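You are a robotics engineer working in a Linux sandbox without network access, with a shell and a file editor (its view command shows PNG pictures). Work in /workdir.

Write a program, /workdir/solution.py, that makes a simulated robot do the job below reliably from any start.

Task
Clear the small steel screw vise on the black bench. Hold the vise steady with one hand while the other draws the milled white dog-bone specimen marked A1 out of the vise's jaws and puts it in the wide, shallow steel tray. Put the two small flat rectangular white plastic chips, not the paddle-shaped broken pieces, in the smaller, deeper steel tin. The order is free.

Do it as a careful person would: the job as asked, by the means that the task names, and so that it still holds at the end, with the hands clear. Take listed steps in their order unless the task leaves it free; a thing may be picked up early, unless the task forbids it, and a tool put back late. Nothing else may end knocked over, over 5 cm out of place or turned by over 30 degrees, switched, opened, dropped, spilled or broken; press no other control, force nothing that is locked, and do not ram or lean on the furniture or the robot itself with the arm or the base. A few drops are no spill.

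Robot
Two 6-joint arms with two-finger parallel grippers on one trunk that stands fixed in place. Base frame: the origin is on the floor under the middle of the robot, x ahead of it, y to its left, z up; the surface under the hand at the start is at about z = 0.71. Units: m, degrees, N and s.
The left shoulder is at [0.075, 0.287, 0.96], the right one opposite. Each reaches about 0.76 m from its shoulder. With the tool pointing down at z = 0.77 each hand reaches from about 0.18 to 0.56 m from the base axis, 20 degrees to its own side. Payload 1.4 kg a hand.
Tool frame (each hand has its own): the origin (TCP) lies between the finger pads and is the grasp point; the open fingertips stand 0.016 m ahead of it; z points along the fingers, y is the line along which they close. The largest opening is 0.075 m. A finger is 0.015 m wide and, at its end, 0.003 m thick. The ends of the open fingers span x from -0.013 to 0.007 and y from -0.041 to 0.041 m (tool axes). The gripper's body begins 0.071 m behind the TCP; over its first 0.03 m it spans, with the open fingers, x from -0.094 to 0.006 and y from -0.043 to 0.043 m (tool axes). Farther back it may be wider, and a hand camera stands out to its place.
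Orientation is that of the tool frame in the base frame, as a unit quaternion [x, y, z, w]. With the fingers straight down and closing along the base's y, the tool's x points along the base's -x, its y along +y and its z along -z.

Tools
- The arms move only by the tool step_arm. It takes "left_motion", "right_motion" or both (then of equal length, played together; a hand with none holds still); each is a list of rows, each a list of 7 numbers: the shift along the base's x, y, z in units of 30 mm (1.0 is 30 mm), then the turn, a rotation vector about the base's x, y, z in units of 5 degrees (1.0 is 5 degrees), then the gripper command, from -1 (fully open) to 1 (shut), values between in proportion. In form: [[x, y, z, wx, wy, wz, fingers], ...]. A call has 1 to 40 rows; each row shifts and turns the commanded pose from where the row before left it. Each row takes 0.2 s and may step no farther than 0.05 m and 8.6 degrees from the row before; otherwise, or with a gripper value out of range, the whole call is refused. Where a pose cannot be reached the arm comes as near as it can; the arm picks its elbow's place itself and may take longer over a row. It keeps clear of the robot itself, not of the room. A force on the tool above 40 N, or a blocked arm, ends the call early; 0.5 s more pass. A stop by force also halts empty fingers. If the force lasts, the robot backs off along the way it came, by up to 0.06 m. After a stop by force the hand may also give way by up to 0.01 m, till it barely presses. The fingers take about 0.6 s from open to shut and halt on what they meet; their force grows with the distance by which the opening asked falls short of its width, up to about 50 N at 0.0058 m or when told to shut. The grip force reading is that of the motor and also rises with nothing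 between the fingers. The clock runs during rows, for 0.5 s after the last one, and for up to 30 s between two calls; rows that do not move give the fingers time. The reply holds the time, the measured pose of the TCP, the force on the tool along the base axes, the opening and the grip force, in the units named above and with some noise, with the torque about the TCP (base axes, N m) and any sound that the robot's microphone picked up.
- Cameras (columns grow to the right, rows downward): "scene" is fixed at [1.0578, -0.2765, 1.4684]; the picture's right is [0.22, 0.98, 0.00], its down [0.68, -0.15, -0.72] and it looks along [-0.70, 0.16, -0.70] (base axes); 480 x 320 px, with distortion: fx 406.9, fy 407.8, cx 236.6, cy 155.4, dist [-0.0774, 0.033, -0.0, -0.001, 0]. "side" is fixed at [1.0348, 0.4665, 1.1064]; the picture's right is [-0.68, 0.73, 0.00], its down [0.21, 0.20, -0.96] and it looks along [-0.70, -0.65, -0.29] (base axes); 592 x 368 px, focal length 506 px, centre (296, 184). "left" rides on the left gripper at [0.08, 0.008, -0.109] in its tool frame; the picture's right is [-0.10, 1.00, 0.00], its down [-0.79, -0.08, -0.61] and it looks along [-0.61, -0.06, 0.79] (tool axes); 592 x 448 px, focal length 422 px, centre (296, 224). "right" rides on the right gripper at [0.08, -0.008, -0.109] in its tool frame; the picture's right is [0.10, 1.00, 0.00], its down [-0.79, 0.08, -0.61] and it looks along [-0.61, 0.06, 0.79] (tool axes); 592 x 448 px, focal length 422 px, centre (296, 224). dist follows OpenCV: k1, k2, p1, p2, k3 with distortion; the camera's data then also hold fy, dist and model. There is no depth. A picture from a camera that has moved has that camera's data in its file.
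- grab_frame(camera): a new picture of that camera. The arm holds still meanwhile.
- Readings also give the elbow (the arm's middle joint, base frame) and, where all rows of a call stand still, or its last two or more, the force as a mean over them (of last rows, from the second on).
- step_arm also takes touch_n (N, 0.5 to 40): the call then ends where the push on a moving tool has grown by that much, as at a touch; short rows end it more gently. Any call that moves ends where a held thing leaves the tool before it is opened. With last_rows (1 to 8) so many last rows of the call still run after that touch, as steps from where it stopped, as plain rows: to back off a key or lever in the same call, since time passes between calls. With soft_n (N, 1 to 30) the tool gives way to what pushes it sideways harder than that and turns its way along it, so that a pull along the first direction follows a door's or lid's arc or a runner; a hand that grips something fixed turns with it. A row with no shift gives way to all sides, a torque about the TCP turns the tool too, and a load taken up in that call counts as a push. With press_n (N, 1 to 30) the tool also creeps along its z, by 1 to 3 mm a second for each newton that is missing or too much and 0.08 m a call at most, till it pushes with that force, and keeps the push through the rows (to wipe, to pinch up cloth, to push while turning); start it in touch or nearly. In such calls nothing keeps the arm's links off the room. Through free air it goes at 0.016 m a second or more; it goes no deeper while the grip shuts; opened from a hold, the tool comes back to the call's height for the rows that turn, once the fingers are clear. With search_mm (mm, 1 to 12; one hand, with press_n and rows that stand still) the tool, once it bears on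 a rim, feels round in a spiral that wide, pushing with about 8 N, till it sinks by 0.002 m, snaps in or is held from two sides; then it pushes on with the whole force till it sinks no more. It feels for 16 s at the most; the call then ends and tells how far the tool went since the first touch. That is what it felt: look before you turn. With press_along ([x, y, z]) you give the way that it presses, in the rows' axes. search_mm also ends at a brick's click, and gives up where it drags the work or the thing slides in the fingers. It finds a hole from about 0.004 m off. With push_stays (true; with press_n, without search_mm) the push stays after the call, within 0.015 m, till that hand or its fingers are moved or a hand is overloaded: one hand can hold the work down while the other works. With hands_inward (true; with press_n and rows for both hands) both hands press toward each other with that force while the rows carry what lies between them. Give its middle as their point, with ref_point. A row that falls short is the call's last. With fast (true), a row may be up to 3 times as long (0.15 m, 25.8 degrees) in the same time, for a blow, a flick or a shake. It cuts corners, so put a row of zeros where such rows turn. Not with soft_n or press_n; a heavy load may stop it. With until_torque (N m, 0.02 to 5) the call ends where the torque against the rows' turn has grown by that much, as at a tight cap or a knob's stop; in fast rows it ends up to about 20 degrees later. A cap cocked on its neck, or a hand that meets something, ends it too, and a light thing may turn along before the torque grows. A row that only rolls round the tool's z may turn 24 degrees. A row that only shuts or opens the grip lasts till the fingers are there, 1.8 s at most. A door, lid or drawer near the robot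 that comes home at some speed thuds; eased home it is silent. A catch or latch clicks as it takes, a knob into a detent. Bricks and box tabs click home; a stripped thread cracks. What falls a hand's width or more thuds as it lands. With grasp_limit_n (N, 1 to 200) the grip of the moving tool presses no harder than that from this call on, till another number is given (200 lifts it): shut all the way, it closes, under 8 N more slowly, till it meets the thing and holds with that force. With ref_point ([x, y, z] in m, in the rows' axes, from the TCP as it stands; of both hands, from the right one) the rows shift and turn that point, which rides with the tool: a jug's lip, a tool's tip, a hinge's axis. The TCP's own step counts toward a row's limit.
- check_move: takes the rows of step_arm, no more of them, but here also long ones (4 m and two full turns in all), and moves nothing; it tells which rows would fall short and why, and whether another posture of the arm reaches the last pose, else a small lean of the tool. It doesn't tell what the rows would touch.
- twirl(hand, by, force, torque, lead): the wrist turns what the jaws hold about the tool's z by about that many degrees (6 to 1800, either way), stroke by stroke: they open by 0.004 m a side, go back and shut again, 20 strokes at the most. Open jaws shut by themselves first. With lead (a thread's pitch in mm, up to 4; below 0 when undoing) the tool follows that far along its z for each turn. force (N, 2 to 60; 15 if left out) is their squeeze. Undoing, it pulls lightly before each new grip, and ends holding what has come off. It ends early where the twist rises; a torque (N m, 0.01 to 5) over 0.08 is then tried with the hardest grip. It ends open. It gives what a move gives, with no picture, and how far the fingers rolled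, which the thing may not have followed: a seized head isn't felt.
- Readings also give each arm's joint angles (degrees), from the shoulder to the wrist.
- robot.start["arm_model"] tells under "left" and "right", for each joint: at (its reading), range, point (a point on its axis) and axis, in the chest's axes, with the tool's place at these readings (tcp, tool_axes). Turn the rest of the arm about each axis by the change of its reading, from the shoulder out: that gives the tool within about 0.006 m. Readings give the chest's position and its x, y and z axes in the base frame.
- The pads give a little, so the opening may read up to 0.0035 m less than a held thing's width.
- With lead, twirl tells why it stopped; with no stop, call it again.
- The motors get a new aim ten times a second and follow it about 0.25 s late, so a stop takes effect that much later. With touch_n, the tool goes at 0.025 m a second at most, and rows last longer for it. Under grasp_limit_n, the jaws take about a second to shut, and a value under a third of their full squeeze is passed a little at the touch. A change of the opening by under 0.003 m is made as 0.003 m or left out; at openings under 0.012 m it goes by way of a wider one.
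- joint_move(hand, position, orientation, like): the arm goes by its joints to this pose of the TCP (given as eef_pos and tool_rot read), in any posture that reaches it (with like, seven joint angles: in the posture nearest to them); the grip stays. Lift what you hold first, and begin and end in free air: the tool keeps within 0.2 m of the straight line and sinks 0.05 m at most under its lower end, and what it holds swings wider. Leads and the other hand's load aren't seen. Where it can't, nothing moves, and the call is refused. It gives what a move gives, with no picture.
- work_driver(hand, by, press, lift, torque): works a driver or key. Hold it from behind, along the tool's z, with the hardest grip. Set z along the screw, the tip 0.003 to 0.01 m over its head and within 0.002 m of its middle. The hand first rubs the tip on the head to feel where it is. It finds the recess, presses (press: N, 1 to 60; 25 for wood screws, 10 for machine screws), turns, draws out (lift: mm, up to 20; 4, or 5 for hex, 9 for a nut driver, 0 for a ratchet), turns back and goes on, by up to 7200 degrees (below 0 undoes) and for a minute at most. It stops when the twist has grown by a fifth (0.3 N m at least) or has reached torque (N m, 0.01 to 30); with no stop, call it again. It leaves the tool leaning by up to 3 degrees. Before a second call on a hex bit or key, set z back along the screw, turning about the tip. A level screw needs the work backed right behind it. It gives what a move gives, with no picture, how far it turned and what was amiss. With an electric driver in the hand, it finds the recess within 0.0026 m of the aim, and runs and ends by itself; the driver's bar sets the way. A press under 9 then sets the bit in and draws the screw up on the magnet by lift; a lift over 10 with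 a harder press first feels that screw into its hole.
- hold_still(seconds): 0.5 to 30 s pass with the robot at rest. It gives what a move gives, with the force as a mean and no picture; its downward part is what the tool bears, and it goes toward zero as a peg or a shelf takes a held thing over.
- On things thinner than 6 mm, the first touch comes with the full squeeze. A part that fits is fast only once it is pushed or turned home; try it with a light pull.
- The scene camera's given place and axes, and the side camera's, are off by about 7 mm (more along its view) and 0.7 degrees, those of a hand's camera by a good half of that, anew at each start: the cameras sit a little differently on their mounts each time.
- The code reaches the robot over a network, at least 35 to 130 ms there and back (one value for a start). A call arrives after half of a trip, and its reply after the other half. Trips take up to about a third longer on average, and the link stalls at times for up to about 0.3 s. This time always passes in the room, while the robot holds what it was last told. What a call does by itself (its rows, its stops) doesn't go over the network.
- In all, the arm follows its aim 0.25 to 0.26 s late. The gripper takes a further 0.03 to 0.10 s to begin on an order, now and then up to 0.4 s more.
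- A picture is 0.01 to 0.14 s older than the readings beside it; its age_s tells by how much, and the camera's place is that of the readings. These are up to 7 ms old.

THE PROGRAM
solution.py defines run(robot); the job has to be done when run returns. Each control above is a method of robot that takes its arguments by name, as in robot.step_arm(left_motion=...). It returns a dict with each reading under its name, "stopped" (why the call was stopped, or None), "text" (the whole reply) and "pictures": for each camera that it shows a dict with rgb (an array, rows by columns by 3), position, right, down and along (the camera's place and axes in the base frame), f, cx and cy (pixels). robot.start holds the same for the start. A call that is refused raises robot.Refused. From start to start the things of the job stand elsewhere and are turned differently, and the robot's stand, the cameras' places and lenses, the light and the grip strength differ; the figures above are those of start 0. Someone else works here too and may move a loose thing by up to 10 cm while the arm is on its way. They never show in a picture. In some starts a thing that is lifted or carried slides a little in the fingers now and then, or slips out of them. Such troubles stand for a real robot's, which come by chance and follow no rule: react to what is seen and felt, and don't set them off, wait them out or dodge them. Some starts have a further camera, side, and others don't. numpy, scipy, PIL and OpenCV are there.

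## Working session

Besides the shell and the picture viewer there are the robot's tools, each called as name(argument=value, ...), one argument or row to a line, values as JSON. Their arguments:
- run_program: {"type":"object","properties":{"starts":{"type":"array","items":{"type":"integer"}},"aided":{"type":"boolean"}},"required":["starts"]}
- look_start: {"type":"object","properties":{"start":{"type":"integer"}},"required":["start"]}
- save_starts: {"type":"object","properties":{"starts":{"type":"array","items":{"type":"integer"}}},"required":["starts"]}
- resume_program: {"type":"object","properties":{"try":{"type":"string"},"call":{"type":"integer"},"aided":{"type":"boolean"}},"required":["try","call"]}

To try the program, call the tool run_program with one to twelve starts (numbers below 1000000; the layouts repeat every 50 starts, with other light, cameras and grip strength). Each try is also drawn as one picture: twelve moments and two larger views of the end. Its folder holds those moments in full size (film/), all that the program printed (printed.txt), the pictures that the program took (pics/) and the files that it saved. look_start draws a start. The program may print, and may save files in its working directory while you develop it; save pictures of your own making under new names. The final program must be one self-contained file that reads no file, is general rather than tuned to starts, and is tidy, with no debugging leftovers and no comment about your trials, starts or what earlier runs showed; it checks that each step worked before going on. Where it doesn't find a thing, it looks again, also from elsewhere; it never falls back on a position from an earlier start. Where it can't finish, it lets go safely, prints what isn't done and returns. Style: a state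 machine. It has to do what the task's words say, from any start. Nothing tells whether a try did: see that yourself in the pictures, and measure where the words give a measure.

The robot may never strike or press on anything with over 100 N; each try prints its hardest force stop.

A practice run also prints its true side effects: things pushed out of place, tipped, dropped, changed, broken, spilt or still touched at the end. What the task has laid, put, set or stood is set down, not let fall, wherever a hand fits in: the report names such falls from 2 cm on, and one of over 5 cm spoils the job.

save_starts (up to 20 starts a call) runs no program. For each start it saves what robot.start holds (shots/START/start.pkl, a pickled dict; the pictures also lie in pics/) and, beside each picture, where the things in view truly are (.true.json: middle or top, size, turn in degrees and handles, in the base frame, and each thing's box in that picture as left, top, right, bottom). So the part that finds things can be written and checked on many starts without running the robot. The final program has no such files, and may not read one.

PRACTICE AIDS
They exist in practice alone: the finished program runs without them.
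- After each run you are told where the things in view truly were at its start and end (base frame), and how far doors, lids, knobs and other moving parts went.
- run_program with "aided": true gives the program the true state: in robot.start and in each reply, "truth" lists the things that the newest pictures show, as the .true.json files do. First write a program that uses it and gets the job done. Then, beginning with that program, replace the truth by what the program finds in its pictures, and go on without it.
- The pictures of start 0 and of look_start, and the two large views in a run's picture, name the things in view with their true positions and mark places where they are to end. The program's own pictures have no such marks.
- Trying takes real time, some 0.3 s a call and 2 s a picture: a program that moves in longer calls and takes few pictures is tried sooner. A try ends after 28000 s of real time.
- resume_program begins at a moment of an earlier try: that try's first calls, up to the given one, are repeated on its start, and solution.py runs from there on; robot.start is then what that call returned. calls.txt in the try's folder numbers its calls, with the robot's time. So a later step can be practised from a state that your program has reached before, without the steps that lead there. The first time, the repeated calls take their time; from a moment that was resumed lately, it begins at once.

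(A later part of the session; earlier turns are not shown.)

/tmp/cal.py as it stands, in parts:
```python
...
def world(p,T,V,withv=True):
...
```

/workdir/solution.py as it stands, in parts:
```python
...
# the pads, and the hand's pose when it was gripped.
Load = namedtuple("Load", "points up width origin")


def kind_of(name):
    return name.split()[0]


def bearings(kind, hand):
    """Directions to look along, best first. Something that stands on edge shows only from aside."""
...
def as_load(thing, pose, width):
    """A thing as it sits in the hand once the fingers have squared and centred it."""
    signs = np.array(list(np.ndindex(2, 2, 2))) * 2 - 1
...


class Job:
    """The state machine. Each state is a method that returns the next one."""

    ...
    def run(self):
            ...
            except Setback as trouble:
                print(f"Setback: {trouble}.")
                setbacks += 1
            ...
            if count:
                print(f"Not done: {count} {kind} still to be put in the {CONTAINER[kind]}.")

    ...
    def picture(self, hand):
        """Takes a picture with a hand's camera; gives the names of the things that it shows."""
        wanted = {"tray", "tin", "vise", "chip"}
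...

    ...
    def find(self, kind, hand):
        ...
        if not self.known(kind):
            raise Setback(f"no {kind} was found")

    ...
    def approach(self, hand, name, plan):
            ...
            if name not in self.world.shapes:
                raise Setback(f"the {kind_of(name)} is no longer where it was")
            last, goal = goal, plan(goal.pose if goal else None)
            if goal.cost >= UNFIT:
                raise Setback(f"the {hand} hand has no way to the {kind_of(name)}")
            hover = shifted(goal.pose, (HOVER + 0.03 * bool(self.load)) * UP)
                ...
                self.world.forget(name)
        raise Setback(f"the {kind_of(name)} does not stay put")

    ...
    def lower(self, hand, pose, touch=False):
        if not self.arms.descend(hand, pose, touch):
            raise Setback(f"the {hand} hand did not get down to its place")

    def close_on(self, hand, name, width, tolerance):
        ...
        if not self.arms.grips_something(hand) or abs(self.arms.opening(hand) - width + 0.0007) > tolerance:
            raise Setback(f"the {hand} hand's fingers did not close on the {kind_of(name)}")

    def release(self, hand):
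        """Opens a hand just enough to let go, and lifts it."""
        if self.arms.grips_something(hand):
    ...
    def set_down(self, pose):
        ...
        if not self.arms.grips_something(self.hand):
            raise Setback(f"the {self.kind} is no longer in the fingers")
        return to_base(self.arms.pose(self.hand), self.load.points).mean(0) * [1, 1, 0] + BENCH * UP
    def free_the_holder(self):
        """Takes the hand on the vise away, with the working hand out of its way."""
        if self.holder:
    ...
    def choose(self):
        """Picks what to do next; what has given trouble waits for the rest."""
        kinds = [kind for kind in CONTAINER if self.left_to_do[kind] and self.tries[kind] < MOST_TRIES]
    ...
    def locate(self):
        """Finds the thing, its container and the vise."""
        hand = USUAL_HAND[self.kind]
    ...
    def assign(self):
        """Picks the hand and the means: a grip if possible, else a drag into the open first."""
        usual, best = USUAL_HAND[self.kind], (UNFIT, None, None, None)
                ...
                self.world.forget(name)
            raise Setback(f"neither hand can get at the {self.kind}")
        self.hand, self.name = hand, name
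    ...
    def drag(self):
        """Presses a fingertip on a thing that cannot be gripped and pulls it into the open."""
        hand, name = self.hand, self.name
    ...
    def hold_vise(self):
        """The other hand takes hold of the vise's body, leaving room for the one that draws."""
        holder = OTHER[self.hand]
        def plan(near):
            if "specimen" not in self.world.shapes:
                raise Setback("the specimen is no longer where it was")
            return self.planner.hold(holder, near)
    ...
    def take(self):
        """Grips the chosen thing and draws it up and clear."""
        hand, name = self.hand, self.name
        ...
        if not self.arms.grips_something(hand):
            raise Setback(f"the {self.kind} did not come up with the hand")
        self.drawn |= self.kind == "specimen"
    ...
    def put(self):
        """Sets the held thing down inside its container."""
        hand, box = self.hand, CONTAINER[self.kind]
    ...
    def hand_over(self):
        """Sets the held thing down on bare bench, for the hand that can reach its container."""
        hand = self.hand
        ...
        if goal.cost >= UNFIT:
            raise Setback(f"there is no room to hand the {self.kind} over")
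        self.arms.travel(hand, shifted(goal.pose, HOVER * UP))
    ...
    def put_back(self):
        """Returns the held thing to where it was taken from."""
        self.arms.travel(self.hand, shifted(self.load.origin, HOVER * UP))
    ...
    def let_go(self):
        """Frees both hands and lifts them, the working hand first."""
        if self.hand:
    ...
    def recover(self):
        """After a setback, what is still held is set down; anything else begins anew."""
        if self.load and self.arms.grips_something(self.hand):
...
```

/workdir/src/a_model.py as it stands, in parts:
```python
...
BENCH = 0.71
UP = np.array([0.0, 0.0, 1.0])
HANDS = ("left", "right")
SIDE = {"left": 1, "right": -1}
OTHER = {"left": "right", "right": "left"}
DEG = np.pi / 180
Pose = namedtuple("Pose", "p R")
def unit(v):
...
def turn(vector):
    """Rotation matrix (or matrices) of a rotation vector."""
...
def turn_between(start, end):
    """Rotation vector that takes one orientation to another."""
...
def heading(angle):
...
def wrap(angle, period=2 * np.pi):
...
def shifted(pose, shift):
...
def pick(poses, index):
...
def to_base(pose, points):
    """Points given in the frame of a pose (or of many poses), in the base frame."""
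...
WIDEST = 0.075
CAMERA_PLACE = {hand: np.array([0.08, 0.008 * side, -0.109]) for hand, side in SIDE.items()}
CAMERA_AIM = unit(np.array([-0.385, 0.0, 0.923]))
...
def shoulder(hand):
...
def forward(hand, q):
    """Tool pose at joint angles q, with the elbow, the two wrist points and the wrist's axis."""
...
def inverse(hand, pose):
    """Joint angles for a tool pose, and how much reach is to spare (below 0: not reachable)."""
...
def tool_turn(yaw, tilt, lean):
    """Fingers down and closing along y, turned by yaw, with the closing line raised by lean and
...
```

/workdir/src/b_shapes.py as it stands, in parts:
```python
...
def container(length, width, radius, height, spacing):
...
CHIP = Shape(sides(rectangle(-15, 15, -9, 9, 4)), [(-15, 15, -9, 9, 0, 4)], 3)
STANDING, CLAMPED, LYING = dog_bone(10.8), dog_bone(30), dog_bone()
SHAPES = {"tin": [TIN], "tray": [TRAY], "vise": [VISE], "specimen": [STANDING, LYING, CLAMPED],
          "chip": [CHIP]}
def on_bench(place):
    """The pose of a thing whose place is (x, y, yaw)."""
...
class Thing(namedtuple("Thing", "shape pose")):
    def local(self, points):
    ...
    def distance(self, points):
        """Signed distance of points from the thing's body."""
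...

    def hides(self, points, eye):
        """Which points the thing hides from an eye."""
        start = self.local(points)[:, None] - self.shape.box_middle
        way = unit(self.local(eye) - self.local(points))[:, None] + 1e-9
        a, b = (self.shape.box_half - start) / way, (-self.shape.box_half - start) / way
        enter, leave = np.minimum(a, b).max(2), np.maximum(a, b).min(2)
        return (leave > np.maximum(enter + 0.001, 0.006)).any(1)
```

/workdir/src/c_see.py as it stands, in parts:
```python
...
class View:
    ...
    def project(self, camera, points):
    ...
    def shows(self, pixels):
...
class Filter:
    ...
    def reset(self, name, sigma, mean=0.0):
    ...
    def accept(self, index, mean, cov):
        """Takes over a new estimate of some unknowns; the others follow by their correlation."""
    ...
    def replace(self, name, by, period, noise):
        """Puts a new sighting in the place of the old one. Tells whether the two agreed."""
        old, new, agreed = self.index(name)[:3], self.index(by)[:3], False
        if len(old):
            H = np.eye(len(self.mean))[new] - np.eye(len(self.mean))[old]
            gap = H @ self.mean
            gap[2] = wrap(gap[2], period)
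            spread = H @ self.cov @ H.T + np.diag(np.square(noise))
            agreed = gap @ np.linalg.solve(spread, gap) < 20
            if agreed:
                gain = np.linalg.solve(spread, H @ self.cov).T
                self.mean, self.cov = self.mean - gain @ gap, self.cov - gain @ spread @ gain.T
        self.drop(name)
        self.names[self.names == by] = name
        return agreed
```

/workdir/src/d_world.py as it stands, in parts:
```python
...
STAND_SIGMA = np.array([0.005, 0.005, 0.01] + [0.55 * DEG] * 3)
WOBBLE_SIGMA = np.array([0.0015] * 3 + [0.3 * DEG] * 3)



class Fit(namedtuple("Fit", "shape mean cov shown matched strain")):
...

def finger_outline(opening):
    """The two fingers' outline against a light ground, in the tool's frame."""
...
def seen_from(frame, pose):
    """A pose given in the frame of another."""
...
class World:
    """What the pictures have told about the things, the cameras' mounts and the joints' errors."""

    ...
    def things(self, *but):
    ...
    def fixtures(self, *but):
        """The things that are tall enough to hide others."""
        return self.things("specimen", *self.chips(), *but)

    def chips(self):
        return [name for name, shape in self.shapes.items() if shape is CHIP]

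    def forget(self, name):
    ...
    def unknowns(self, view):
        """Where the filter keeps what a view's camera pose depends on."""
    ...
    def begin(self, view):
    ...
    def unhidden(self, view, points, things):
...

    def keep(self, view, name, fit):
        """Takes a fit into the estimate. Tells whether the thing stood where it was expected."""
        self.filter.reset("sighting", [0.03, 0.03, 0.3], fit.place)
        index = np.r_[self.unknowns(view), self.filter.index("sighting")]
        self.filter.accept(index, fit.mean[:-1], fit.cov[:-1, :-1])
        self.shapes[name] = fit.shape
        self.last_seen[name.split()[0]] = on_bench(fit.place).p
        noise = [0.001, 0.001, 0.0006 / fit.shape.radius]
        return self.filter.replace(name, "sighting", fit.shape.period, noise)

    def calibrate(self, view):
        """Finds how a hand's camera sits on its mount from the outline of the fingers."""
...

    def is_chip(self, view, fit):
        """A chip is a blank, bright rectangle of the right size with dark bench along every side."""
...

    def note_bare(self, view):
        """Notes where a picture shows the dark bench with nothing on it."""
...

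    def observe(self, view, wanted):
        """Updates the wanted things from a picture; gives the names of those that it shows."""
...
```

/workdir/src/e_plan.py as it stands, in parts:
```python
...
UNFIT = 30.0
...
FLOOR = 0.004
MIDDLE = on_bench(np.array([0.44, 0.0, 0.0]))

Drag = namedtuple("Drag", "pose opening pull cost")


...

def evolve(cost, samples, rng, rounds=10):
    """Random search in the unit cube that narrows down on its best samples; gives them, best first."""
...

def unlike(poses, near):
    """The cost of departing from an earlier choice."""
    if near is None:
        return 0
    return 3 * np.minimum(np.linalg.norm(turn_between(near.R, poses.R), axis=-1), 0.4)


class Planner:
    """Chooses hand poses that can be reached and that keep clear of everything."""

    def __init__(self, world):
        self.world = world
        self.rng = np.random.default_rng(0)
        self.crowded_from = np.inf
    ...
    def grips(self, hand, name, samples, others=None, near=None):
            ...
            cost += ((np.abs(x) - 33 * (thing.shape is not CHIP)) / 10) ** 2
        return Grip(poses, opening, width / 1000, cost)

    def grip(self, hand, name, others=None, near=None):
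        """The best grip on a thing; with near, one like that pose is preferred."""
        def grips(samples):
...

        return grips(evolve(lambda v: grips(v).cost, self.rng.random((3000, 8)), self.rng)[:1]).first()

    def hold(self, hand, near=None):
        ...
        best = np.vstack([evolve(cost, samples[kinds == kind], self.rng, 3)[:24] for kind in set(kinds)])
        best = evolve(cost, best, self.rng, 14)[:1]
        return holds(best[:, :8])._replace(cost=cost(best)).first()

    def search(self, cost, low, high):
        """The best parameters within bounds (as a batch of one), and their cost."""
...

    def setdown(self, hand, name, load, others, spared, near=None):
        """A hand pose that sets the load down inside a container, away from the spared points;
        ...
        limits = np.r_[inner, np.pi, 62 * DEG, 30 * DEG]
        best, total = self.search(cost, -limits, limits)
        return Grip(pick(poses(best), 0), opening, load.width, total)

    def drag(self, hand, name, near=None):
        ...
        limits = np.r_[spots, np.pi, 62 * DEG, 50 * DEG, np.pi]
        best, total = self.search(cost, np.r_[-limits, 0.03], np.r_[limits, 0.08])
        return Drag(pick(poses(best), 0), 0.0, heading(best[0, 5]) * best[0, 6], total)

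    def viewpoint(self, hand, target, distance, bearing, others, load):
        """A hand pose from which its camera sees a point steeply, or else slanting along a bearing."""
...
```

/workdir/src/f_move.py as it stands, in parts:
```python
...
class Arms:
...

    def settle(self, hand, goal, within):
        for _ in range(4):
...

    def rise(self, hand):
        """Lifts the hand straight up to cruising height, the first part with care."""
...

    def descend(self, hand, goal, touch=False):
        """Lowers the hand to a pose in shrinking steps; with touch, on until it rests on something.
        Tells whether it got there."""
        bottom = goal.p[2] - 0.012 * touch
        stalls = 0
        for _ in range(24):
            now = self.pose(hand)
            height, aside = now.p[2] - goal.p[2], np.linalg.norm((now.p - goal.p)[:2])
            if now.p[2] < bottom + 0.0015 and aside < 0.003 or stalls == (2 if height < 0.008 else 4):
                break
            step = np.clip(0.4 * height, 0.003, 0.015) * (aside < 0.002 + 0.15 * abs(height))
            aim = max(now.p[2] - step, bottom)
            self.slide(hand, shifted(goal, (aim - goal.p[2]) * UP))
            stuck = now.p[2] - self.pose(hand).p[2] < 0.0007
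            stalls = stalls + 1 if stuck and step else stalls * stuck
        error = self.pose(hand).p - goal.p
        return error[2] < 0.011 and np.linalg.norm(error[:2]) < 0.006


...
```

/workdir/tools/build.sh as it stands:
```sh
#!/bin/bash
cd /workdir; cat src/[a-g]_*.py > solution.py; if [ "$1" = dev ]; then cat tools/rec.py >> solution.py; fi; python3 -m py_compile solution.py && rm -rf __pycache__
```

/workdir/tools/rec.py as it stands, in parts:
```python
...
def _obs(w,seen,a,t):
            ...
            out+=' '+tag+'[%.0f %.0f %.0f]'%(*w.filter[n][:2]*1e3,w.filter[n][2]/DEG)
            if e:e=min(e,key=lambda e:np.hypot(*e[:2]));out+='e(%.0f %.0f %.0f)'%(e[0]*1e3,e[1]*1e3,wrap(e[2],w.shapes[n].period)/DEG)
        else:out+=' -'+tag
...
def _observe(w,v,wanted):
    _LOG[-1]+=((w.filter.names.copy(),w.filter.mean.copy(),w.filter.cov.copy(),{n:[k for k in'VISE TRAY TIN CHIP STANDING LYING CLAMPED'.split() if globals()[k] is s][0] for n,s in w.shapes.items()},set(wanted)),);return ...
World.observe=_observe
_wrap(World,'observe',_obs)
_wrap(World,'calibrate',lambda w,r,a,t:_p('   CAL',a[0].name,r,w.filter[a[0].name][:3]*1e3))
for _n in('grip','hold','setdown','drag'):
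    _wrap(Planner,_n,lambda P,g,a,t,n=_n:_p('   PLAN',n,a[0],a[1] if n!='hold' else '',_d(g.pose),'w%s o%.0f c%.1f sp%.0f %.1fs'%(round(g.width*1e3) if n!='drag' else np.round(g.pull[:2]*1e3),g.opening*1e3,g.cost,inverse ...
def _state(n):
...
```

```bash
cd /workdir && cp -r src /tmp/src_015 && python3 - <<'E'
import re
def sub(f,a,b,c=1):
    s=open(f).read();assert s.count(a)>=1,(f,a);open(f,'w').write(s.replace(a,b) if c==0 else s.replace(a,b,c))
def cut(f,a,b,new):
    s=open(f).read();i=s.index(a);j=s.index(b,i);open(f,'w').write(s[:i]+new+s[j:])

# ---- shapes
f='src/b_shapes.py'
cut(f,'    def hides(self, points, eye):','        return (leave >','''    def hides(self, points, eye):
        """Which points the thing hides from an eye (or from each of many)."""
        start = self.local(points)[:, None] - self.shape.box_middle
        way = unit(self.local(eye)[..., None, :] - self.local(points))[..., None, :] + 1e-9
        a, b = (self.shape.box_half - start) / way, (-self.shape.box_half - start) / way
        enter, leave = np.minimum(a, b).max(-1), np.maximum(a, b).min(-1)
''')
sub(f,'0.006)).any(1)','0.006)).any(-1)')

# ---- filter
f='src/c_see.py'
sub(f,'''            gap[2] = wrap(gap[2], period)
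''','''            gap[2] = wrap(gap[2], period)
            self.mean[new[2]] = self.mean[old[2]] + gap[2]
''')
sub(f,'''        """Puts a new sighting in the place of the old one. Tells whether the two agreed."""
        old, new, agreed = self.index(name)[:3], self.index(by)[:3], False
''','''        """Puts a new sighting in the place of the old one; if the two agree, they are merged."""
        old, new = self.index(name), self.index(by)
''')
sub(f,'''            agreed = gap @ np.linalg.solve(spread, gap) < 20
            if agreed:
''','''            if gap @ np.linalg.solve(spread, gap) < 20:
''')
sub(f,'''        self.names[self.names == by] = name
        return agreed
''','''        self.names[self.names == by] = name
''')

# ---- world
f='src/d_world.py'
sub(f,'''WOBBLE_SIGMA = np.array([0.0015] * 3 + [0.3 * DEG] * 3)


''','''WOBBLE_SIGMA = np.array([0.0015] * 3 + [0.3 * DEG] * 3)
STEEP = 0.6

''')
sub(f,'''def finger_outline(opening):''','''def kind_of(name):
    return name.split()[0]


def finger_outline(opening):''')
sub(f,'''        return self.things("specimen", *self.chips(), *but)

    def chips(self):
        return [name for name, shape in self.shapes.items() if shape is CHIP]
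''','''        return self.things("specimen", *self.known("chip"), *but)

    def known(self, kind):
        return [name for name in self.shapes if kind_of(name) == kind]
''')
cut(f,'    def keep(self, view, name, fit):','    def calibrate(','''    def keep(self, view, name, fit):
        """Takes a fit into the estimate."""
        self.filter.reset("sighting", [0.03, 0.03, 0.3], fit.place)
        index = np.r_[self.unknowns(view), self.filter.index("sighting")]
        self.filter.accept(index, fit.mean[:-1], fit.cov[:-1, :-1])
        self.filter.replace(name, "sighting", fit.shape.period, [0.001, 0.001, 0.0006 / fit.shape.radius])
        self.shapes[name] = fit.shape
        self.last_seen[kind_of(name)] = fit.place

''')
cut(f,'    def is_chip(self, view, fit):','    def note_bare(','''    def brightness(self, view, fit, points):
        """The picture's brightness at points of a fitted thing's frame."""
        return view.brightness(view.project(self.camera(view, fit.mean), to_base(on_bench(fit.place), points)))

    def has_neck(self, view, fit):
        """Whether a narrow, bright neck leads on from a rectangle's end, as on a broken piece."""
        white = np.median(self.brightness(view, fit, CHIP_FACE))
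        for end in (-1, 1):
            points = np.array([(end * x, y, 2) for x in (22, 26, 30) for y in (-8, -3, -1.5, 0, 1.5, 3, 8)])
            bright = (self.brightness(view, fit, points / 1000) > 0.6 * white).reshape(3, -1)
            if bright[:, 1:-1].any(1).all() and bright[:, [0, -1]].mean() < 0.4:
                return True
        return False

    def is_chip(self, view, fit):
        """A chip is a blank, bright rectangle of the right size with dark bench along every side."""
        eye, pose = self.camera(view, fit.mean).p, on_bench(fit.place)
        shown = self.unhidden(view, to_base(pose, CHIP_FACE), self.fixtures())
        if shown.mean() < 0.7:
            return False
        face = self.brightness(view, fit, CHIP_FACE[shown])
        facing = CHIP.outward @ pose.R.T @ (eye - pose.p) > 0
        around = CHIP.points + 0.003 * CHIP.outward - 0.004 * facing[:, None] * UP
        dark = self.brightness(view, fit, around) < 0.6 * np.median(face)
        shown = self.unhidden(view, to_base(pose, around), self.fixtures())
        bloom = fit.mean[-1] * np.linalg.norm(eye - pose.p) / view.f
        return (all(dark[CHIP.side == side].mean() > 0.3 and (dark | ~shown)[CHIP.side == side].mean() > 0.7
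                    for side in range(4))
                and dark.mean() > 0.6 and dark[shown].mean() > 0.88
                and np.percentile(face, 3) > 0.85 * np.median(face) and -0.0005 < bloom < 0.0012)

    def is_specimen(self, view, fit):
        """Both tabs and the neck must show; a standing one must be seen from the side."""
        thing = Thing(fit.shape, on_bench(fit.place))
        part = np.digitize(fit.shape.points[:, 0], [-0.0225, 0.0225])
        if min(fit.matched[part == i].mean() for i in range(3)) < (0.3 if fit.shape.upright else 0.45):
            return False
        if fit.shape is CLAMPED and not ("vise" in self.shapes and self.thing("vise").distance(
                to_base(thing.pose, CLAMPED.points)).min() < 0.002):
            return False
        return not fit.shape.upright or abs(unit(thing.local(self.camera(view).p))[1]) > 0.25

    def convinces(self, view, name, fit, expected):
        """Whether a fit is the thing. Less is asked where the thing was expected."""
        if fit is None or fit.strain > 20 or fit.shape is CHIP and self.has_neck(view, fit):
            return False
        least = 0.58 if fit.shape.upright else 0.75 if fit.shape in (CHIP, LYING) else 0.85
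        if expected:
            return fit.score > least - 0.1 and fit.matched.sum() > 15
        if view.name not in HANDS:
            return fit.score > 0.68 and fit.shown.mean() > 0.6
        if fit.score < least or fit.shown.mean() < (0.7 if fit.shape is CHIP else 0.6):
            return False
        if fit.shape.radius < 0.055 and unit(self.camera(view).p - on_bench(fit.place).p)[2] < STEEP - 0.05:
            return False
        if name == "specimen":
            return self.is_specimen(view, fit)
        if any(np.linalg.norm(self.filter[other][:2] - fit.place[:2]) < room
               for other, room in (("tray", 0.08), ("tin", 0.045), ("vise", 0.02))
               if other != name and other in self.shapes):
            return False
        return fit.shape is not CHIP or self.is_chip(view, fit)

    def follow(self, view, name):
        """Looks for a known thing where it is expected, then just beside that place."""
        place = self.filter[name]
        for shifts in ([0.0], 0.007 * heading(np.arange(6) * np.pi / 3)):
            fits = [self.fit(view, name, self.shapes[name], place + shift) for shift in shifts]
            fits = [fit for fit in fits if self.convinces(view, name, fit, True)
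                    and np.linalg.norm((fit.place - place)[:2]) < 0.012]
            if fits:
                self.keep(view, name, max(fits, key=lambda fit: fit.score))
                return True
        return False

    def discover(self, view, kind):
        """Searches the whole picture for a kind of thing; gives the convincing fits, best first."""
        count = 10 if kind in ("chip", "specimen") else 3
        fits = [self.fit(view, kind, shape, place) for shape in SHAPES[kind]
                for place in view.search(self.camera(view), shape, count)]
        return sorted((fit for fit in fits if self.convinces(view, kind, fit, False)),
                      key=lambda fit: 0.01 * fit.strain - fit.matched.mean())

    def leads(self, view, kind):
        """Where a fixed camera's picture suggests that a thing may be."""
        self.begin(view)
        return [fit.place for fit in self.discover(view, kind)[:2]]

    def in_plain_view(self, view, name):
        thing, eye = self.thing(name), self.camera(view).p
        sight = thing.local(eye)
        return (np.linalg.norm(sight) < 0.42 and unit(sight)[2] > STEEP
                and not (thing.shape.upright and abs(unit(sight)[1]) < 0.25)
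                and self.visible(view, thing, name)[1].mean() > (0.7 if name == "vise" else 0.85))

''')
s=open(f).read();i=s.index('    def observe(self, view, wanted):')
open(f,'w').write(s[:i]+'''    def observe(self, view, kinds):
        """Updates the things of some kinds from a hand's picture; gives the names of those it shows."""
        self.begin(view)
        seen = set()
        for name in [kind for kind in ("tray", "vise", "tin", "specimen") if kind in kinds]:
            if name in self.shapes and self.follow(view, name):
                seen.add(name)
                continue
            for fit in self.discover(view, name)[:1]:
                self.keep(view, name, fit)
                seen.add(name)
        for name in [name for name in self.shapes if name not in seen and kind_of(name) in kinds]:
            if self.follow(view, name):
                seen.add(name)
            elif self.in_plain_view(view, name):
                self.forget(name)
        for place in [fit.place for fit in self.discover(view, "chip")]:
            near = [name for name in self.known("chip") if np.linalg.norm((self.filter[name] - place)[:2]) < 0.017]
            self.chip_count += not near
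            name = (near + [f"chip {self.chip_count}"])[0]
            fit = self.fit(view, name, CHIP, place)
            if fit and name not in seen:
                self.keep(view, name, fit)
                seen.add(name)
        self.note_bare(view)
        return seen


''')
sub('src/b_shapes.py','STANDING, CLAMPED, LYING =','CHIP_FACE = np.array([(x, y, 4) for x in range(-12, 13, 2) for y in range(-6, 7, 2)]) / 1000\nSTANDING, CLAMPED, LYING =')

# ---- planner
f='src/e_plan.py'
cut(f,'Drag = namedtuple(','def evolve(','''

class Plan(namedtuple("Plan", "pose opening width cost sample pull", defaults=[None])):
    """A hand pose with the fingers' opening, the width they will meet, the cost, the sample that
    the search found it by, and for a drag the pull. The fields may hold a whole batch."""

    def first(self):
        return Plan(pick(self.pose, 0), *(field[0] for field in self[1:5]))


''')
sub(f,'''MIDDLE = on_bench(np.array([0.44, 0.0, 0.0]))


''','''MIDDLE = on_bench(np.array([0.44, 0.0, 0.0]))

''')
cut(f,'def unlike(poses, near):','class Planner:','''def unlike(poses, near):
    """The cost of departing from an earlier plan."""
    if near is None:
        return 0
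    return (3 * np.minimum(np.linalg.norm(turn_between(near.pose.R, poses.R), axis=-1), 0.4)
            + 20 * np.minimum(np.linalg.norm(poses.p - near.pose.p, axis=-1), 0.03))


def seeded(samples, near):
    return samples if near is None else np.vstack([near.sample, samples])


''')
sub(f,'return Grip(poses, opening, width / 1000, cost)','return Plan(poses, opening, width / 1000, cost, samples)')
sub(f,'"""The best grip on a thing; with near, one like that pose is preferred."""','"""The best grip on a thing; with near, one like that earlier plan is preferred."""')
sub(f,'''        return grips(evolve(lambda v: grips(v).cost, self.rng.random((3000, 8)), self.rng)[:1]).first()''','''        samples = seeded(self.rng.random((3000, 8)), near)
        return grips(evolve(lambda v: grips(v).cost, samples, self.rng)[:1]).first()''')
sub(f,'''        best = evolve(cost, best, self.rng, 14)[:1]
        return holds(best[:, :8])._replace(cost=cost(best)).first()''','''        best = evolve(cost, seeded(best, near), self.rng, 14)[:1]
        return holds(best[:, :8])._replace(cost=cost(best), sample=best).first()''')
cut(f,'    def search(self, cost, low, high):','    def setdown(','''    def search(self, poses, cost, low, high, near=None):
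        """The best parameters within bounds, and a plan with their pose and cost."""
        def values(samples):
            return low + (high - low) * samples

        samples = seeded(self.rng.random((3000, len(low))), near)
        best = evolve(lambda v: cost(values(v)), samples, self.rng)[:1]
        return values(best)[0], Plan(pick(poses(values(best)), 0), 0.0, 0.0, cost(values(best))[0], best[0])

''')
sub(f,'''        best, total = self.search(cost, -limits, limits)
        return Grip(pick(poses(best), 0), opening, load.width, total)''','''        return self.search(poses, cost, -limits, limits, near)[1]''')
sub(f,'''        best, total = self.search(cost, np.r_[-limits, 0.03], np.r_[limits, 0.08])
        return Drag(pick(poses(best), 0), 0.0, heading(best[0, 5]) * best[0, 6], total)''','''        best, plan = self.search(poses, cost, np.r_[-limits, 0.03], np.r_[limits, 0.08], near)
        return plan._replace(pull=heading(best[5]) * best[6])''')
s=open(f).read();i=s.index('    def viewpoint(')
open(f,'w').write(s[:i]+'''    def viewpoint(self, hand, thing, name, stance, others, load):
        """A hand pose, turned much like a stance, from which its camera has a clear view of a thing."""
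        target, nearest = thing.pose.p, 0.245 + 1.2 * thing.shape.radius
        own = np.arctan2(*(target - shoulder(hand))[1::-1])
        points = to_base(thing.pose, thing.shape.points[::len(thing.shape.points) // 7])

        def poses(v):
            R = tool_turn(own + v[:, 0], v[:, 1], v[:, 2])
            return Pose(target - v[:, 3:] * (R @ CAMERA_AIM) - R @ CAMERA_PLACE[hand], R)

        def cost(v):
            candidates = poses(v)
            sight = -candidates.R @ CAMERA_AIM
            total = self.pose_cost(hand, candidates, WIDEST, others) + 10 * (v[:, 3] - nearest)
            total += np.square(v[:, :3] - stance) @ [1.5, 4, 4] + shortfall(sight[:, 2], STEEP + 0.15, STEEP + 0.02)
            if thing.shape.upright:
                total += 15 * np.maximum(0.5 - np.abs(sight @ thing.pose.R[:, 1]), 0)
            for other in self.world.fixtures(name):
                total += 8 * other.hides(points, target + v[:, 3:] * sight).mean(1)
            along = np.clip(sight @ (others[0] - target).T, 0, v[:, 3:])
            aside = np.linalg.norm(others[0] - target - along[..., None] * sight[:, None], axis=-1) - others[1]
            total += 5 * np.clip(1 - aside.min(1) / thing.shape.radius, 0, 1)
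            if load:
                total += 20 * (1 - candidates.R[:, 2] @ load.up)
                total += shortfall(to_base(candidates, load.points)[..., 2].min(1) - BENCH, 0.12, 0.1)
            return total + shortfall(candidates.p[:, 2] - BENCH, 0.14, 0.125)

        return self.search(poses, cost, np.r_[np.array([-100, -25, -30]) * DEG, nearest],
                           np.r_[np.array([100, 35, 30]) * DEG, nearest + 0.15])[1]


''')

# ---- moving
f='src/f_move.py'
cut(f,'    def settle(','    def rise(','')
cut(f,'    def descend(','        error = self.pose','''    def descend(self, hand, goal, touch=False):
        """Lowers the hand to a pose in shrinking steps; with touch, on until it rests on something.
        The joints are soft, so steps that the hand does not follow only build up a light push.
        Tells whether it got there."""
        bottom = goal.p[2] - 0.012 * touch
        mark, push = np.inf, 0.0
        for _ in range(30):
            now = self.pose(hand).p
            height, aside = now[2] - goal.p[2], np.linalg.norm((now - goal.p)[:2])
            if now[2] < mark - 0.002:
                mark, push = now[2], 0.0
            step = np.clip(0.4 * height, 0.004, 0.015)
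            if now[2] < bottom + 0.0015 and aside < 0.003 or push > (0.011 if height < 0.008 else 0.018 + step):
                break
            aim = max(now[2] - step * (aside < 0.0025 + 0.15 * abs(height)), bottom)
            self.slide(hand, shifted(goal, (aim - goal.p[2]) * UP))
            push += now[2] - aim
''')
E
cat > src/g_job.py <<'E'
# ------------------------------------------------------------------------------------ the job

CONTAINER = {"specimen": "tray", "chip": "tin"}
USUAL_HAND = {"specimen": "right", "tray": "right", "chip": "left", "tin": "left", "vise": "left"}
GENTLE_GRIP, FIRM_GRIP = 20, 200
MOST_TRIES, MOST_SETBACKS = 8, 24
STANCES = np.array([(0, -5, 0), (60, 20, 15), (-60, 20, -15)]) * DEG      # yaw, tilt, lean
SEARCH_PLACES = np.array([(x, y, 0) for x in (0.4, 0.52, 0.64) for y in np.linspace(-0.36, 0.36, 7)])

# A thing in the fingers: its corners and which way is up in the tool's frame, its width between
# the pads, and the hand's pose when it was gripped.
Load = namedtuple("Load", "points up width origin")


def as_load(thing, pose, width):
    """A thing as it sits in the hand once the fingers have squared and centred it."""
    signs = np.array(list(np.ndindex(2, 2, 2))) * 2 - 1
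    corners = to_base(thing.pose, thing.shape.box_middle + thing.shape.box_half * signs)
    axes = np.vstack([thing.pose.R.T, -thing.pose.R.T]) @ pose.R
    square = turn(np.cross(axes[axes[:, 1].argmax()], [0, 1, 0]))
    points = ((corners - pose.p) @ pose.R - [0, 0, 0.01]) @ square.T + [0, 0, 0.01]
    return Load(points - points.mean(0) * [0, 1, 0], square @ pose.R[2], width, pose)


def place_of(load, pose):
    """The place (x, y, yaw) on the bench under a load."""
    corners = to_base(pose, load.points)
    length = corners[4] - corners[0]
    return np.r_[corners.mean(0)[:2], np.arctan2(length[1], length[0])]


class Job:
    """The state machine. Each state is a method that returns the next one."""

    def __init__(self, robot):
        cameras = list(robot.start["pictures"])
        self.fixed_cameras = sorted(camera for camera in cameras if camera not in HANDS)
        self.world = World(cameras)
        self.arms = Arms(robot, self.world)
        self.planner = Planner(self.world)
        self.left_to_do = Counter(specimen=1, chip=2)
        self.tries = Counter()
        self.kind = self.name = self.hand = self.plan = self.holder = self.load = None
        self.surveyed = set()
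        self.drawn = False
        self.put_at = []

    def run(self):
        state, setbacks = self.calibrate, 0
        while state and setbacks < MOST_SETBACKS + 4:
            try:
                state = state()
            except Setback as trouble:
                print(f"Setback: {trouble}.")
                setbacks += 1
                if setbacks >= MOST_SETBACKS:
                    self.tries.update(dict.fromkeys(CONTAINER, MOST_TRIES))
                state = self.recover
        for kind, count in self.left_to_do.items():
            if count:
                print(f"Not done: {count} {kind} still to be put in the {CONTAINER[kind]}.")

    # Looking

    def picture(self, hand):
        """Takes a picture with a hand's camera; gives the names of the things that it shows."""
        kinds = {"tray", "tin", "vise", "chip"}
        if self.left_to_do["specimen"] and not (self.load and self.kind == "specimen"):
            kinds.add("specimen")
        return self.world.observe(self.arms.view(hand), kinds)

    def look(self, hand, name, stance, place=None):
        """Takes a picture of a known thing, or of a place where one of that kind may be."""
        if OTHER[hand] != self.holder:
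            self.arms.park(OTHER[hand])
        thing = self.world.thing(name) if place is None else Thing(SHAPES[name][0], on_bench(place))
        view = self.planner.viewpoint(hand, thing, name, stance, self.arms.spheres(OTHER[hand]), self.load)
        if view.cost >= UNFIT:
            return set()
        if not self.load:
            self.arms.rise(hand)
            self.arms.asked[hand] = WIDEST
        self.arms.travel(hand, view.pose)
        return self.picture(hand)

    def places_to_look(self, kind):
        """Where a thing was last seen and what the fixed cameras suggest, from every stance; then
        the rest of the bench, ever farther from there."""
        last = self.world.last_seen.get(kind)
        if last is not None:
            yield from ((last, stance) for stance in STANCES)
        for camera in self.fixed_cameras if kind not in CONTAINER else []:
            for place in self.world.leads(self.arms.view(camera), kind):
                yield from ((place, stance) for stance in STANCES[:2])
        if last is None:
            last = np.array([0.5, 0.15 * SIDE[USUAL_HAND[kind]], 0])
        order = np.argsort(np.linalg.norm((SEARCH_PLACES - last)[:, :2], axis=1))
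        for places in np.split(SEARCH_PLACES[order], [9]):
            yield from ((place, stance) for stance in STANCES for place in places)

    def find(self, kind, hand):
        """Searches until a hand's camera has seen a thing of that kind."""
        if self.world.known(kind):
            return
        for place, stance in self.places_to_look(kind):
            alone = self.holder or self.load
            self.look(hand if alone or place[1] * SIDE[hand] > -0.12 else OTHER[hand], kind, stance, place)
            if self.world.known(kind):
                return
        self.tries[self.kind] += MOST_TRIES // 2
        raise Setback(f"no {kind} was found")

    def confirm(self, hand, name):
        """Whether a hand's camera sees a thing from one of the stances, the nearest first."""
        roll = self.arms.joints(hand)[5] * SIDE[hand]
        return any(name in self.world.shapes and name in self.look(hand, name, stance)
                   for stance in sorted(STANCES, key=lambda stance: abs(stance[0] - roll)))

    def survey(self, hand):
        """Looks at the same things from all stances, which tells the errors of the arm's joints."""
        for name in [box for box in CONTAINER.values() if USUAL_HAND[box] == hand] + ["vise"]:
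            for stance in STANCES:
                self.find(name, hand)
                self.look(hand, name, stance)
        self.surveyed.add(hand)

    def approach(self, hand, name, plan, goal):
        """Hovers over a goal, looks, and plans again with plan(goal) till the goal stays put."""
        confirmed = False
        for _ in range(5):
            if name not in self.world.shapes:
                raise Setback(f"the {kind_of(name)} is no longer where it was")
            last, goal = goal, plan(goal)
            if goal.cost >= UNFIT:
                raise Setback(f"the {hand} hand has no way to the {kind_of(name)}")
            hover = shifted(goal.pose, (HOVER + 0.03 * bool(self.load)) * UP)
            if not self.load:
                self.arms.asked[hand] = goal.opening
            if not alike(self.arms.pose(hand), hover, 0.025):
                self.arms.travel(hand, hover)
            self.arms.slide(hand, hover, rest=2)
            if confirmed and alike(last.pose, goal.pose, 0.02):
                return goal
            confirmed = name in self.picture(hand) or self.confirm(hand, name)
            if not confirmed:
                self.world.forget(name)
            if not self.load and not self.holder:
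                self.find("vise", hand)
        raise Setback(f"the {kind_of(name)} does not stay put")

    # Gripping

    def lower(self, hand, pose, touch=False):
        if not self.arms.descend(hand, pose, touch):
            raise Setback(f"the {hand} hand did not get down to its place")

    def close_on(self, hand, name, width, tolerance):
        self.arms.fingers(hand, 0.0, grasp_limit_n=GENTLE_GRIP)
        if not self.arms.grips_something(hand) or abs(self.arms.opening(hand) - width + 0.0007) > tolerance:
            raise Setback(f"the {hand} hand's fingers did not close on the {kind_of(name)}")

    def release(self, hand):
        """Opens a hand just enough to let go, and lifts it."""
        if self.arms.grips_something(hand):
            self.arms.fingers(hand, min(self.arms.opening(hand) + 0.013, WIDEST))
        if hand == self.hand:
            self.load = None
        self.arms.rise(hand)
        if hand == self.holder:
            self.holder = None

    def set_down(self, pose):
        """Lowers the load and checks that it is still held; gives its place."""
        self.lower(self.hand, pose)
        if not self.arms.grips_something(self.hand):
            raise Setback(f"the {self.kind} is no longer in the fingers")
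        return place_of(self.load, self.arms.pose(self.hand))

    def free_the_holder(self):
        """Takes the hand on the vise away, with the working hand out of its way."""
        if self.holder:
            holder = self.holder
            self.arms.rise(self.hand)
            pose = self.arms.pose(self.hand)
            if separation(self.arms.spheres(holder), self.arms.spheres(self.hand), 0.15) < 0.05:
                self.arms.slide(self.hand, shifted(pose, [-0.03, 0.15 * SIDE[self.hand], 0]))
            self.release(holder)
            self.arms.park(holder)

    # States

    def calibrate(self):
        """Checks the hands' cameras against the fingers."""
        for hand in HANDS:
            for yaw in (0, 25, 50):
                swing = turn(yaw * DEG * SIDE[hand] * UP)
                self.arms.travel(hand, Pose(PARKED[hand].p - [yaw / 1000, 0, 0], swing @ PARKED[hand].R))
                if self.world.calibrate(self.arms.view(hand)):
                    break
        return self.choose

    def choose(self):
        """Picks what to do next; what has given trouble waits for the rest."""
        kinds = [kind for kind in CONTAINER if self.left_to_do[kind] and self.tries[kind] < MOST_TRIES]
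        if not kinds:
            return self.finish
        self.kind = min(kinds, key=lambda kind: self.tries[kind] // 3)
        self.tries[self.kind] += 1
        return self.locate

    def locate(self):
        """Finds the thing, its container and the vise."""
        for hand in HANDS:
            if hand not in self.surveyed:
                self.survey(hand)
        hand = USUAL_HAND[self.kind]
        self.find(CONTAINER[self.kind], hand)
        self.find("vise", hand)
        vise = self.world.filter["vise"]
        if self.planner.crowded_from == np.inf:
            self.planner.crowded_from = vise[0] + 0.1
            self.world.last_seen.setdefault("specimen", vise + 0.08 * heading(vise[2]))
        self.find(self.kind, hand)
        return self.assign

    def assign(self):
        """Picks the hand and the means: a grip if possible, else a drag into the open first."""
        usual, least, choice = USUAL_HAND[self.kind], np.inf, None
        grip, dear = (self.take, 4) if self.drawn or self.kind == "chip" else (self.hold_vise, 14)
        for state, hand, extra in ((grip, usual, 0), (self.drag, usual, dear),
                                   (grip, OTHER[usual], 10), (self.drag, OTHER[usual], dear + 5)):
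            extra += 2 * self.tries[state, hand]
            for name in self.world.known(self.kind) if extra < least else []:
                if state == self.hold_vise:
                    plan = self.planner.hold(OTHER[hand])
                else:
                    plan = (self.planner.drag if state == self.drag else self.planner.grip)(hand, name)
                if plan.cost < UNFIT and plan.cost + extra < least:
                    least, choice = plan.cost + extra, (state, hand, name, plan)
        if not choice:
            for name in self.world.known(self.kind):
                self.world.forget(name)
            raise Setback(f"neither hand can get at the {self.kind}")
        state, self.hand, self.name, self.plan = choice
        self.tries[state, self.hand] += 1
        return state

    def drag(self):
        """Presses a fingertip on a thing that cannot be gripped and pulls it into the open."""
        hand, name = self.hand, self.name
        self.arms.park(OTHER[hand])
        drag = self.approach(hand, name, lambda near: self.planner.drag(hand, name, near), self.plan)
        self.lower(hand, drag.pose, touch=True)
        self.world.last_seen[self.kind] = self.world.filter[name] + drag.pull
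        self.world.forget(name)
        self.arms.slide(hand, shifted(self.arms.pose(hand), drag.pull), 0.15)
        return self.let_go

    def hold_vise(self):
        """The other hand takes hold of the vise's body, leaving room for the one that draws."""
        holder = OTHER[self.hand]

        def plan(near):
            if "specimen" not in self.world.shapes:
                raise Setback("the specimen is no longer where it was")
            return self.planner.hold(holder, near)

        self.arms.park(self.hand)
        hold = self.approach(holder, "vise", plan, self.plan)
        self.lower(holder, hold.pose)
        self.close_on(holder, "vise", hold.width, 0.005)
        self.holder = holder
        self.plan = self.planner.grips(self.hand, "specimen", hold.sample[None, 8:]).first()
        return self.take

    def take(self):
        """Grips the chosen thing and draws it up and clear."""
        hand, name = self.hand, self.name
        if not self.holder:
            self.arms.park(OTHER[hand])
        others = self.arms.spheres(OTHER[hand])
        grip = self.approach(hand, name, lambda near: self.planner.grip(hand, name, others, near), self.plan)
        thing = self.world.thing(name)
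        self.world.last_seen[self.kind] = self.world.filter[name]
        self.world.forget(name)
        self.lower(hand, grip.pose, touch=not thing.shape.upright)
        self.close_on(hand, name, grip.width, 0.0015)
        if not thing.shape.upright:
            self.arms.fingers(hand, 0.0, grasp_limit_n=FIRM_GRIP)
        self.load = as_load(thing, self.arms.pose(hand), grip.width)
        self.tries["put"] = 0
        self.arms.rise(hand)
        if not self.arms.grips_something(hand):
            raise Setback(f"the {self.kind} did not come up with the hand")
        self.drawn |= self.kind == "specimen"
        return self.put

    def put(self):
        """Sets the held thing down inside its container."""
        hand, box = self.hand, CONTAINER[self.kind]

        def plan(near):
            return self.planner.setdown(hand, box, self.load, self.arms.spheres(OTHER[hand]), self.put_at, near)

        self.find(box, hand)
        goal = plan(None)
        if hand != USUAL_HAND[self.kind] or goal.cost > 5:
            self.free_the_holder()
            goal = plan(None)
            if goal.cost >= UNFIT:
                return self.hand_over
        self.put_at.append(self.set_down(self.approach(hand, box, plan, goal).pose))
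        self.left_to_do[self.kind] -= 1
        self.tries = Counter({kind: self.tries[kind] for kind in CONTAINER if kind != self.kind})
        self.world.last_seen.pop(self.kind)
        return self.let_go

    def hand_over(self):
        """Sets the held thing down on bare bench, for the hand that can reach its container."""
        hand = self.hand
        self.look(hand, "tin", STANCES[0], np.r_[MIDDLE.p[:2], 0])
        goal = self.planner.setdown(hand, None, self.load, self.arms.spheres(OTHER[hand]), [])
        if goal.cost >= UNFIT:
            raise Setback(f"there is no room to hand the {self.kind} over")
        self.arms.travel(hand, shifted(goal.pose, HOVER * UP))
        self.world.last_seen[self.kind] = self.set_down(goal.pose)
        return self.let_go

    def put_back(self):
        """Returns the held thing to where it was taken from."""
        self.arms.travel(self.hand, shifted(self.load.origin, HOVER * UP))
        self.arms.descend(self.hand, self.load.origin)
        return self.let_go

    def let_go(self):
        """Frees both hands and lifts them, the working hand first."""
        if self.hand:
            self.release(self.hand)
        self.free_the_holder()
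        for hand in HANDS:
            self.release(hand)
        return self.choose

    def recover(self):
        """After a setback, what is still held is set down; anything else begins anew."""
        if self.load and self.arms.grips_something(self.hand):
            self.tries["put"] += 1
            if self.tries["put"] < 6:
                return self.put if self.tries["put"] < 3 else self.put_back
        elif self.load:
            self.world.last_seen[self.kind] = place_of(self.load, self.arms.pose(self.hand))
        return self.let_go

    def finish(self):
        for hand in HANDS:
            self.arms.park(hand)


def run(robot):
    Job(robot).run()
E
python3 - <<'E'
import sys;sys.path.insert(0,'/workdir/tools')
from dev import *
for h in HANDS:
    own=np.arctan2(*(np.array([.5,0.,0])-shoulder(h))[1::-1])
    print(h,inverse(h,Pose(np.array([.45,0,.9]),tool_turn(np.array(own+.5),np.array(0.),np.array(0.))))[0]/DEG)
E
```

```text
left [35.052 70.526 13.761 95.713 90.    29.413]
right [ 39.599  70.605  13.761  95.634  90.    -23.336]
```

```bash
cd /workdir && python3 - <<'E'
f='tools/rec.py';s=open(f).read()
s=s.replace('''            if e:e=min''','''            if n in _S['pred']:out+='i%.0f'%(1e3*np.linalg.norm((seen_from(w.camera(v),w.thing(n).pose).p-_S['pred'][n])[:2]))
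            if e:e=min''')
s=s.replace('''set(wanted)),);return _o(w,v,wanted)''','''set(wanted)),)
    w.filter.reset('wobble',WOBBLE_SIGMA);_S['pred']={n:seen_from(w.camera(v),w.thing(n).pose).p for n in w.shapes};return _o(w,v,wanted)''')
s=s.replace('''_wrap(World,'calibrate',''','''_wrap(World,'leads',lambda w,r,a,t:_p('   LEADS',a[0].name,a[1],np.round(r,3).tolist()))
def _sig(P,hand,name,pose):
    w=P.world;name=name if name in w.shapes else 'vise';i=w.filter.index(hand+' joints',name);q=inverse(hand,pose)[0]
    def f(x):return seen_from(on_bench(w.filter[name]+x[6:]),forward(hand,q+x[:6])[0]).p
    J=np.array([(f(1e-5*e)-f(0*e))/1e-5 for e in np.eye(9)]).T
    return 's%.1f/%.1f/%.1f'%tuple(1e3*np.sqrt(np.diag(J@w.filter.cov[np.ix_(i,i)]@J.T)))
_wrap(World,'calibrate',''')
s=s.replace("""'w%s o%.0f c%.1f sp%.0f %.1fs'%(""","""_sig(P,a[0],a[1] if n!='hold' else 'vise',g.pose),'w%s o%.0f c%.1f sp%.0f %.1fs'%(""")
open(f,'w').write(s)
f='tools/sum.py';s=open(f).read()
s=s.replace("""out.append('p'+t[1]+''.join(m[0] if m!='tin' else 'n' for m in re.findall(r' (tray|tin|vise|specimen|chip)(?:L|C| \\d+)?\\[',s)))""","""out.append('p'+t[1]+t[3][0].upper()+''.join((m[0] if m!='tin' else 'n')+(k if k and int(k)>3 else '') for m,k in re.findall(r' (tray|tin|vise|specimen|chip)(?:L|C| \\d+)?\\[[^\\]]*\\](?:i(\\d+))?',s)))""")
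open(f,'w').write(s)
E
tools/build.sh dev && python3 -c "import solution" && cat tools/build.sh
cat > tools/regress.py <<'E'
# replay every logged hand picture through observe from the logged prior; list wrong sightings
from dev import *
cv2.setNumThreads(1)
tot=Counter()
for d in sys.argv[1:]:
    LOG=pickle.load(open(f'/workdir/runs/{d}/log.pkl','rb'))
    for i,L in enumerate(LOG):
        if len(L)<6 or L[1] not in HANDS:continue
        if d=='015_start21' and i>110:break
        w=World(['left','right']);f=w.filter;f.names,f.mean,f.cov,sh,wanted=L[5];w.shapes={n:globals()[k] for n,k in sh.items()};w.chip_count=50
        TP=tplaces(L[3]);v=mkview(L)
        for n in list(w.shapes):
            if kind_of(n) in CONTAINER or (n=='tray' and w.filter[n][0]>.7):w.forget(n)
        seen=w.observe(v,wanted)
        for n in seen:
            e=min([np.linalg.norm(w.filter[n][:2]-p[:2]) for k,p in TP if k==kind_of(n)]+[9])
            if e>.03 and not(n=='specimen' and e<.08):print(d,i,n,w.filter[n],w.shapes[n] is LYING,'%.0f'%(e*1e3))
            else:tot[kind_of(n)]+=1
print(tot)
E
cd tools; (python3 regress.py 015_start21 > /tmp/r1.txt & python3 regress.py 015_start25 015_start23 015_start3 > /tmp/r2.txt; wait); cat /tmp/r1.txt /tmp/r2.txt
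```

```text
#!/bin/bash
cd /workdir; cat src/[a-g]_*.py > solution.py; if [ "$1" = dev ]; then cat tools/rec.py >> solution.py; fi; python3 -m py_compile solution.py && rm -rf __pycache__
Counter({'vise': 54, 'chip': 37, 'specimen': 32, 'tin': 25})
Counter({'vise': 52, 'chip': 27, 'specimen': 12, 'tin': 12, 'tray': 9})
```

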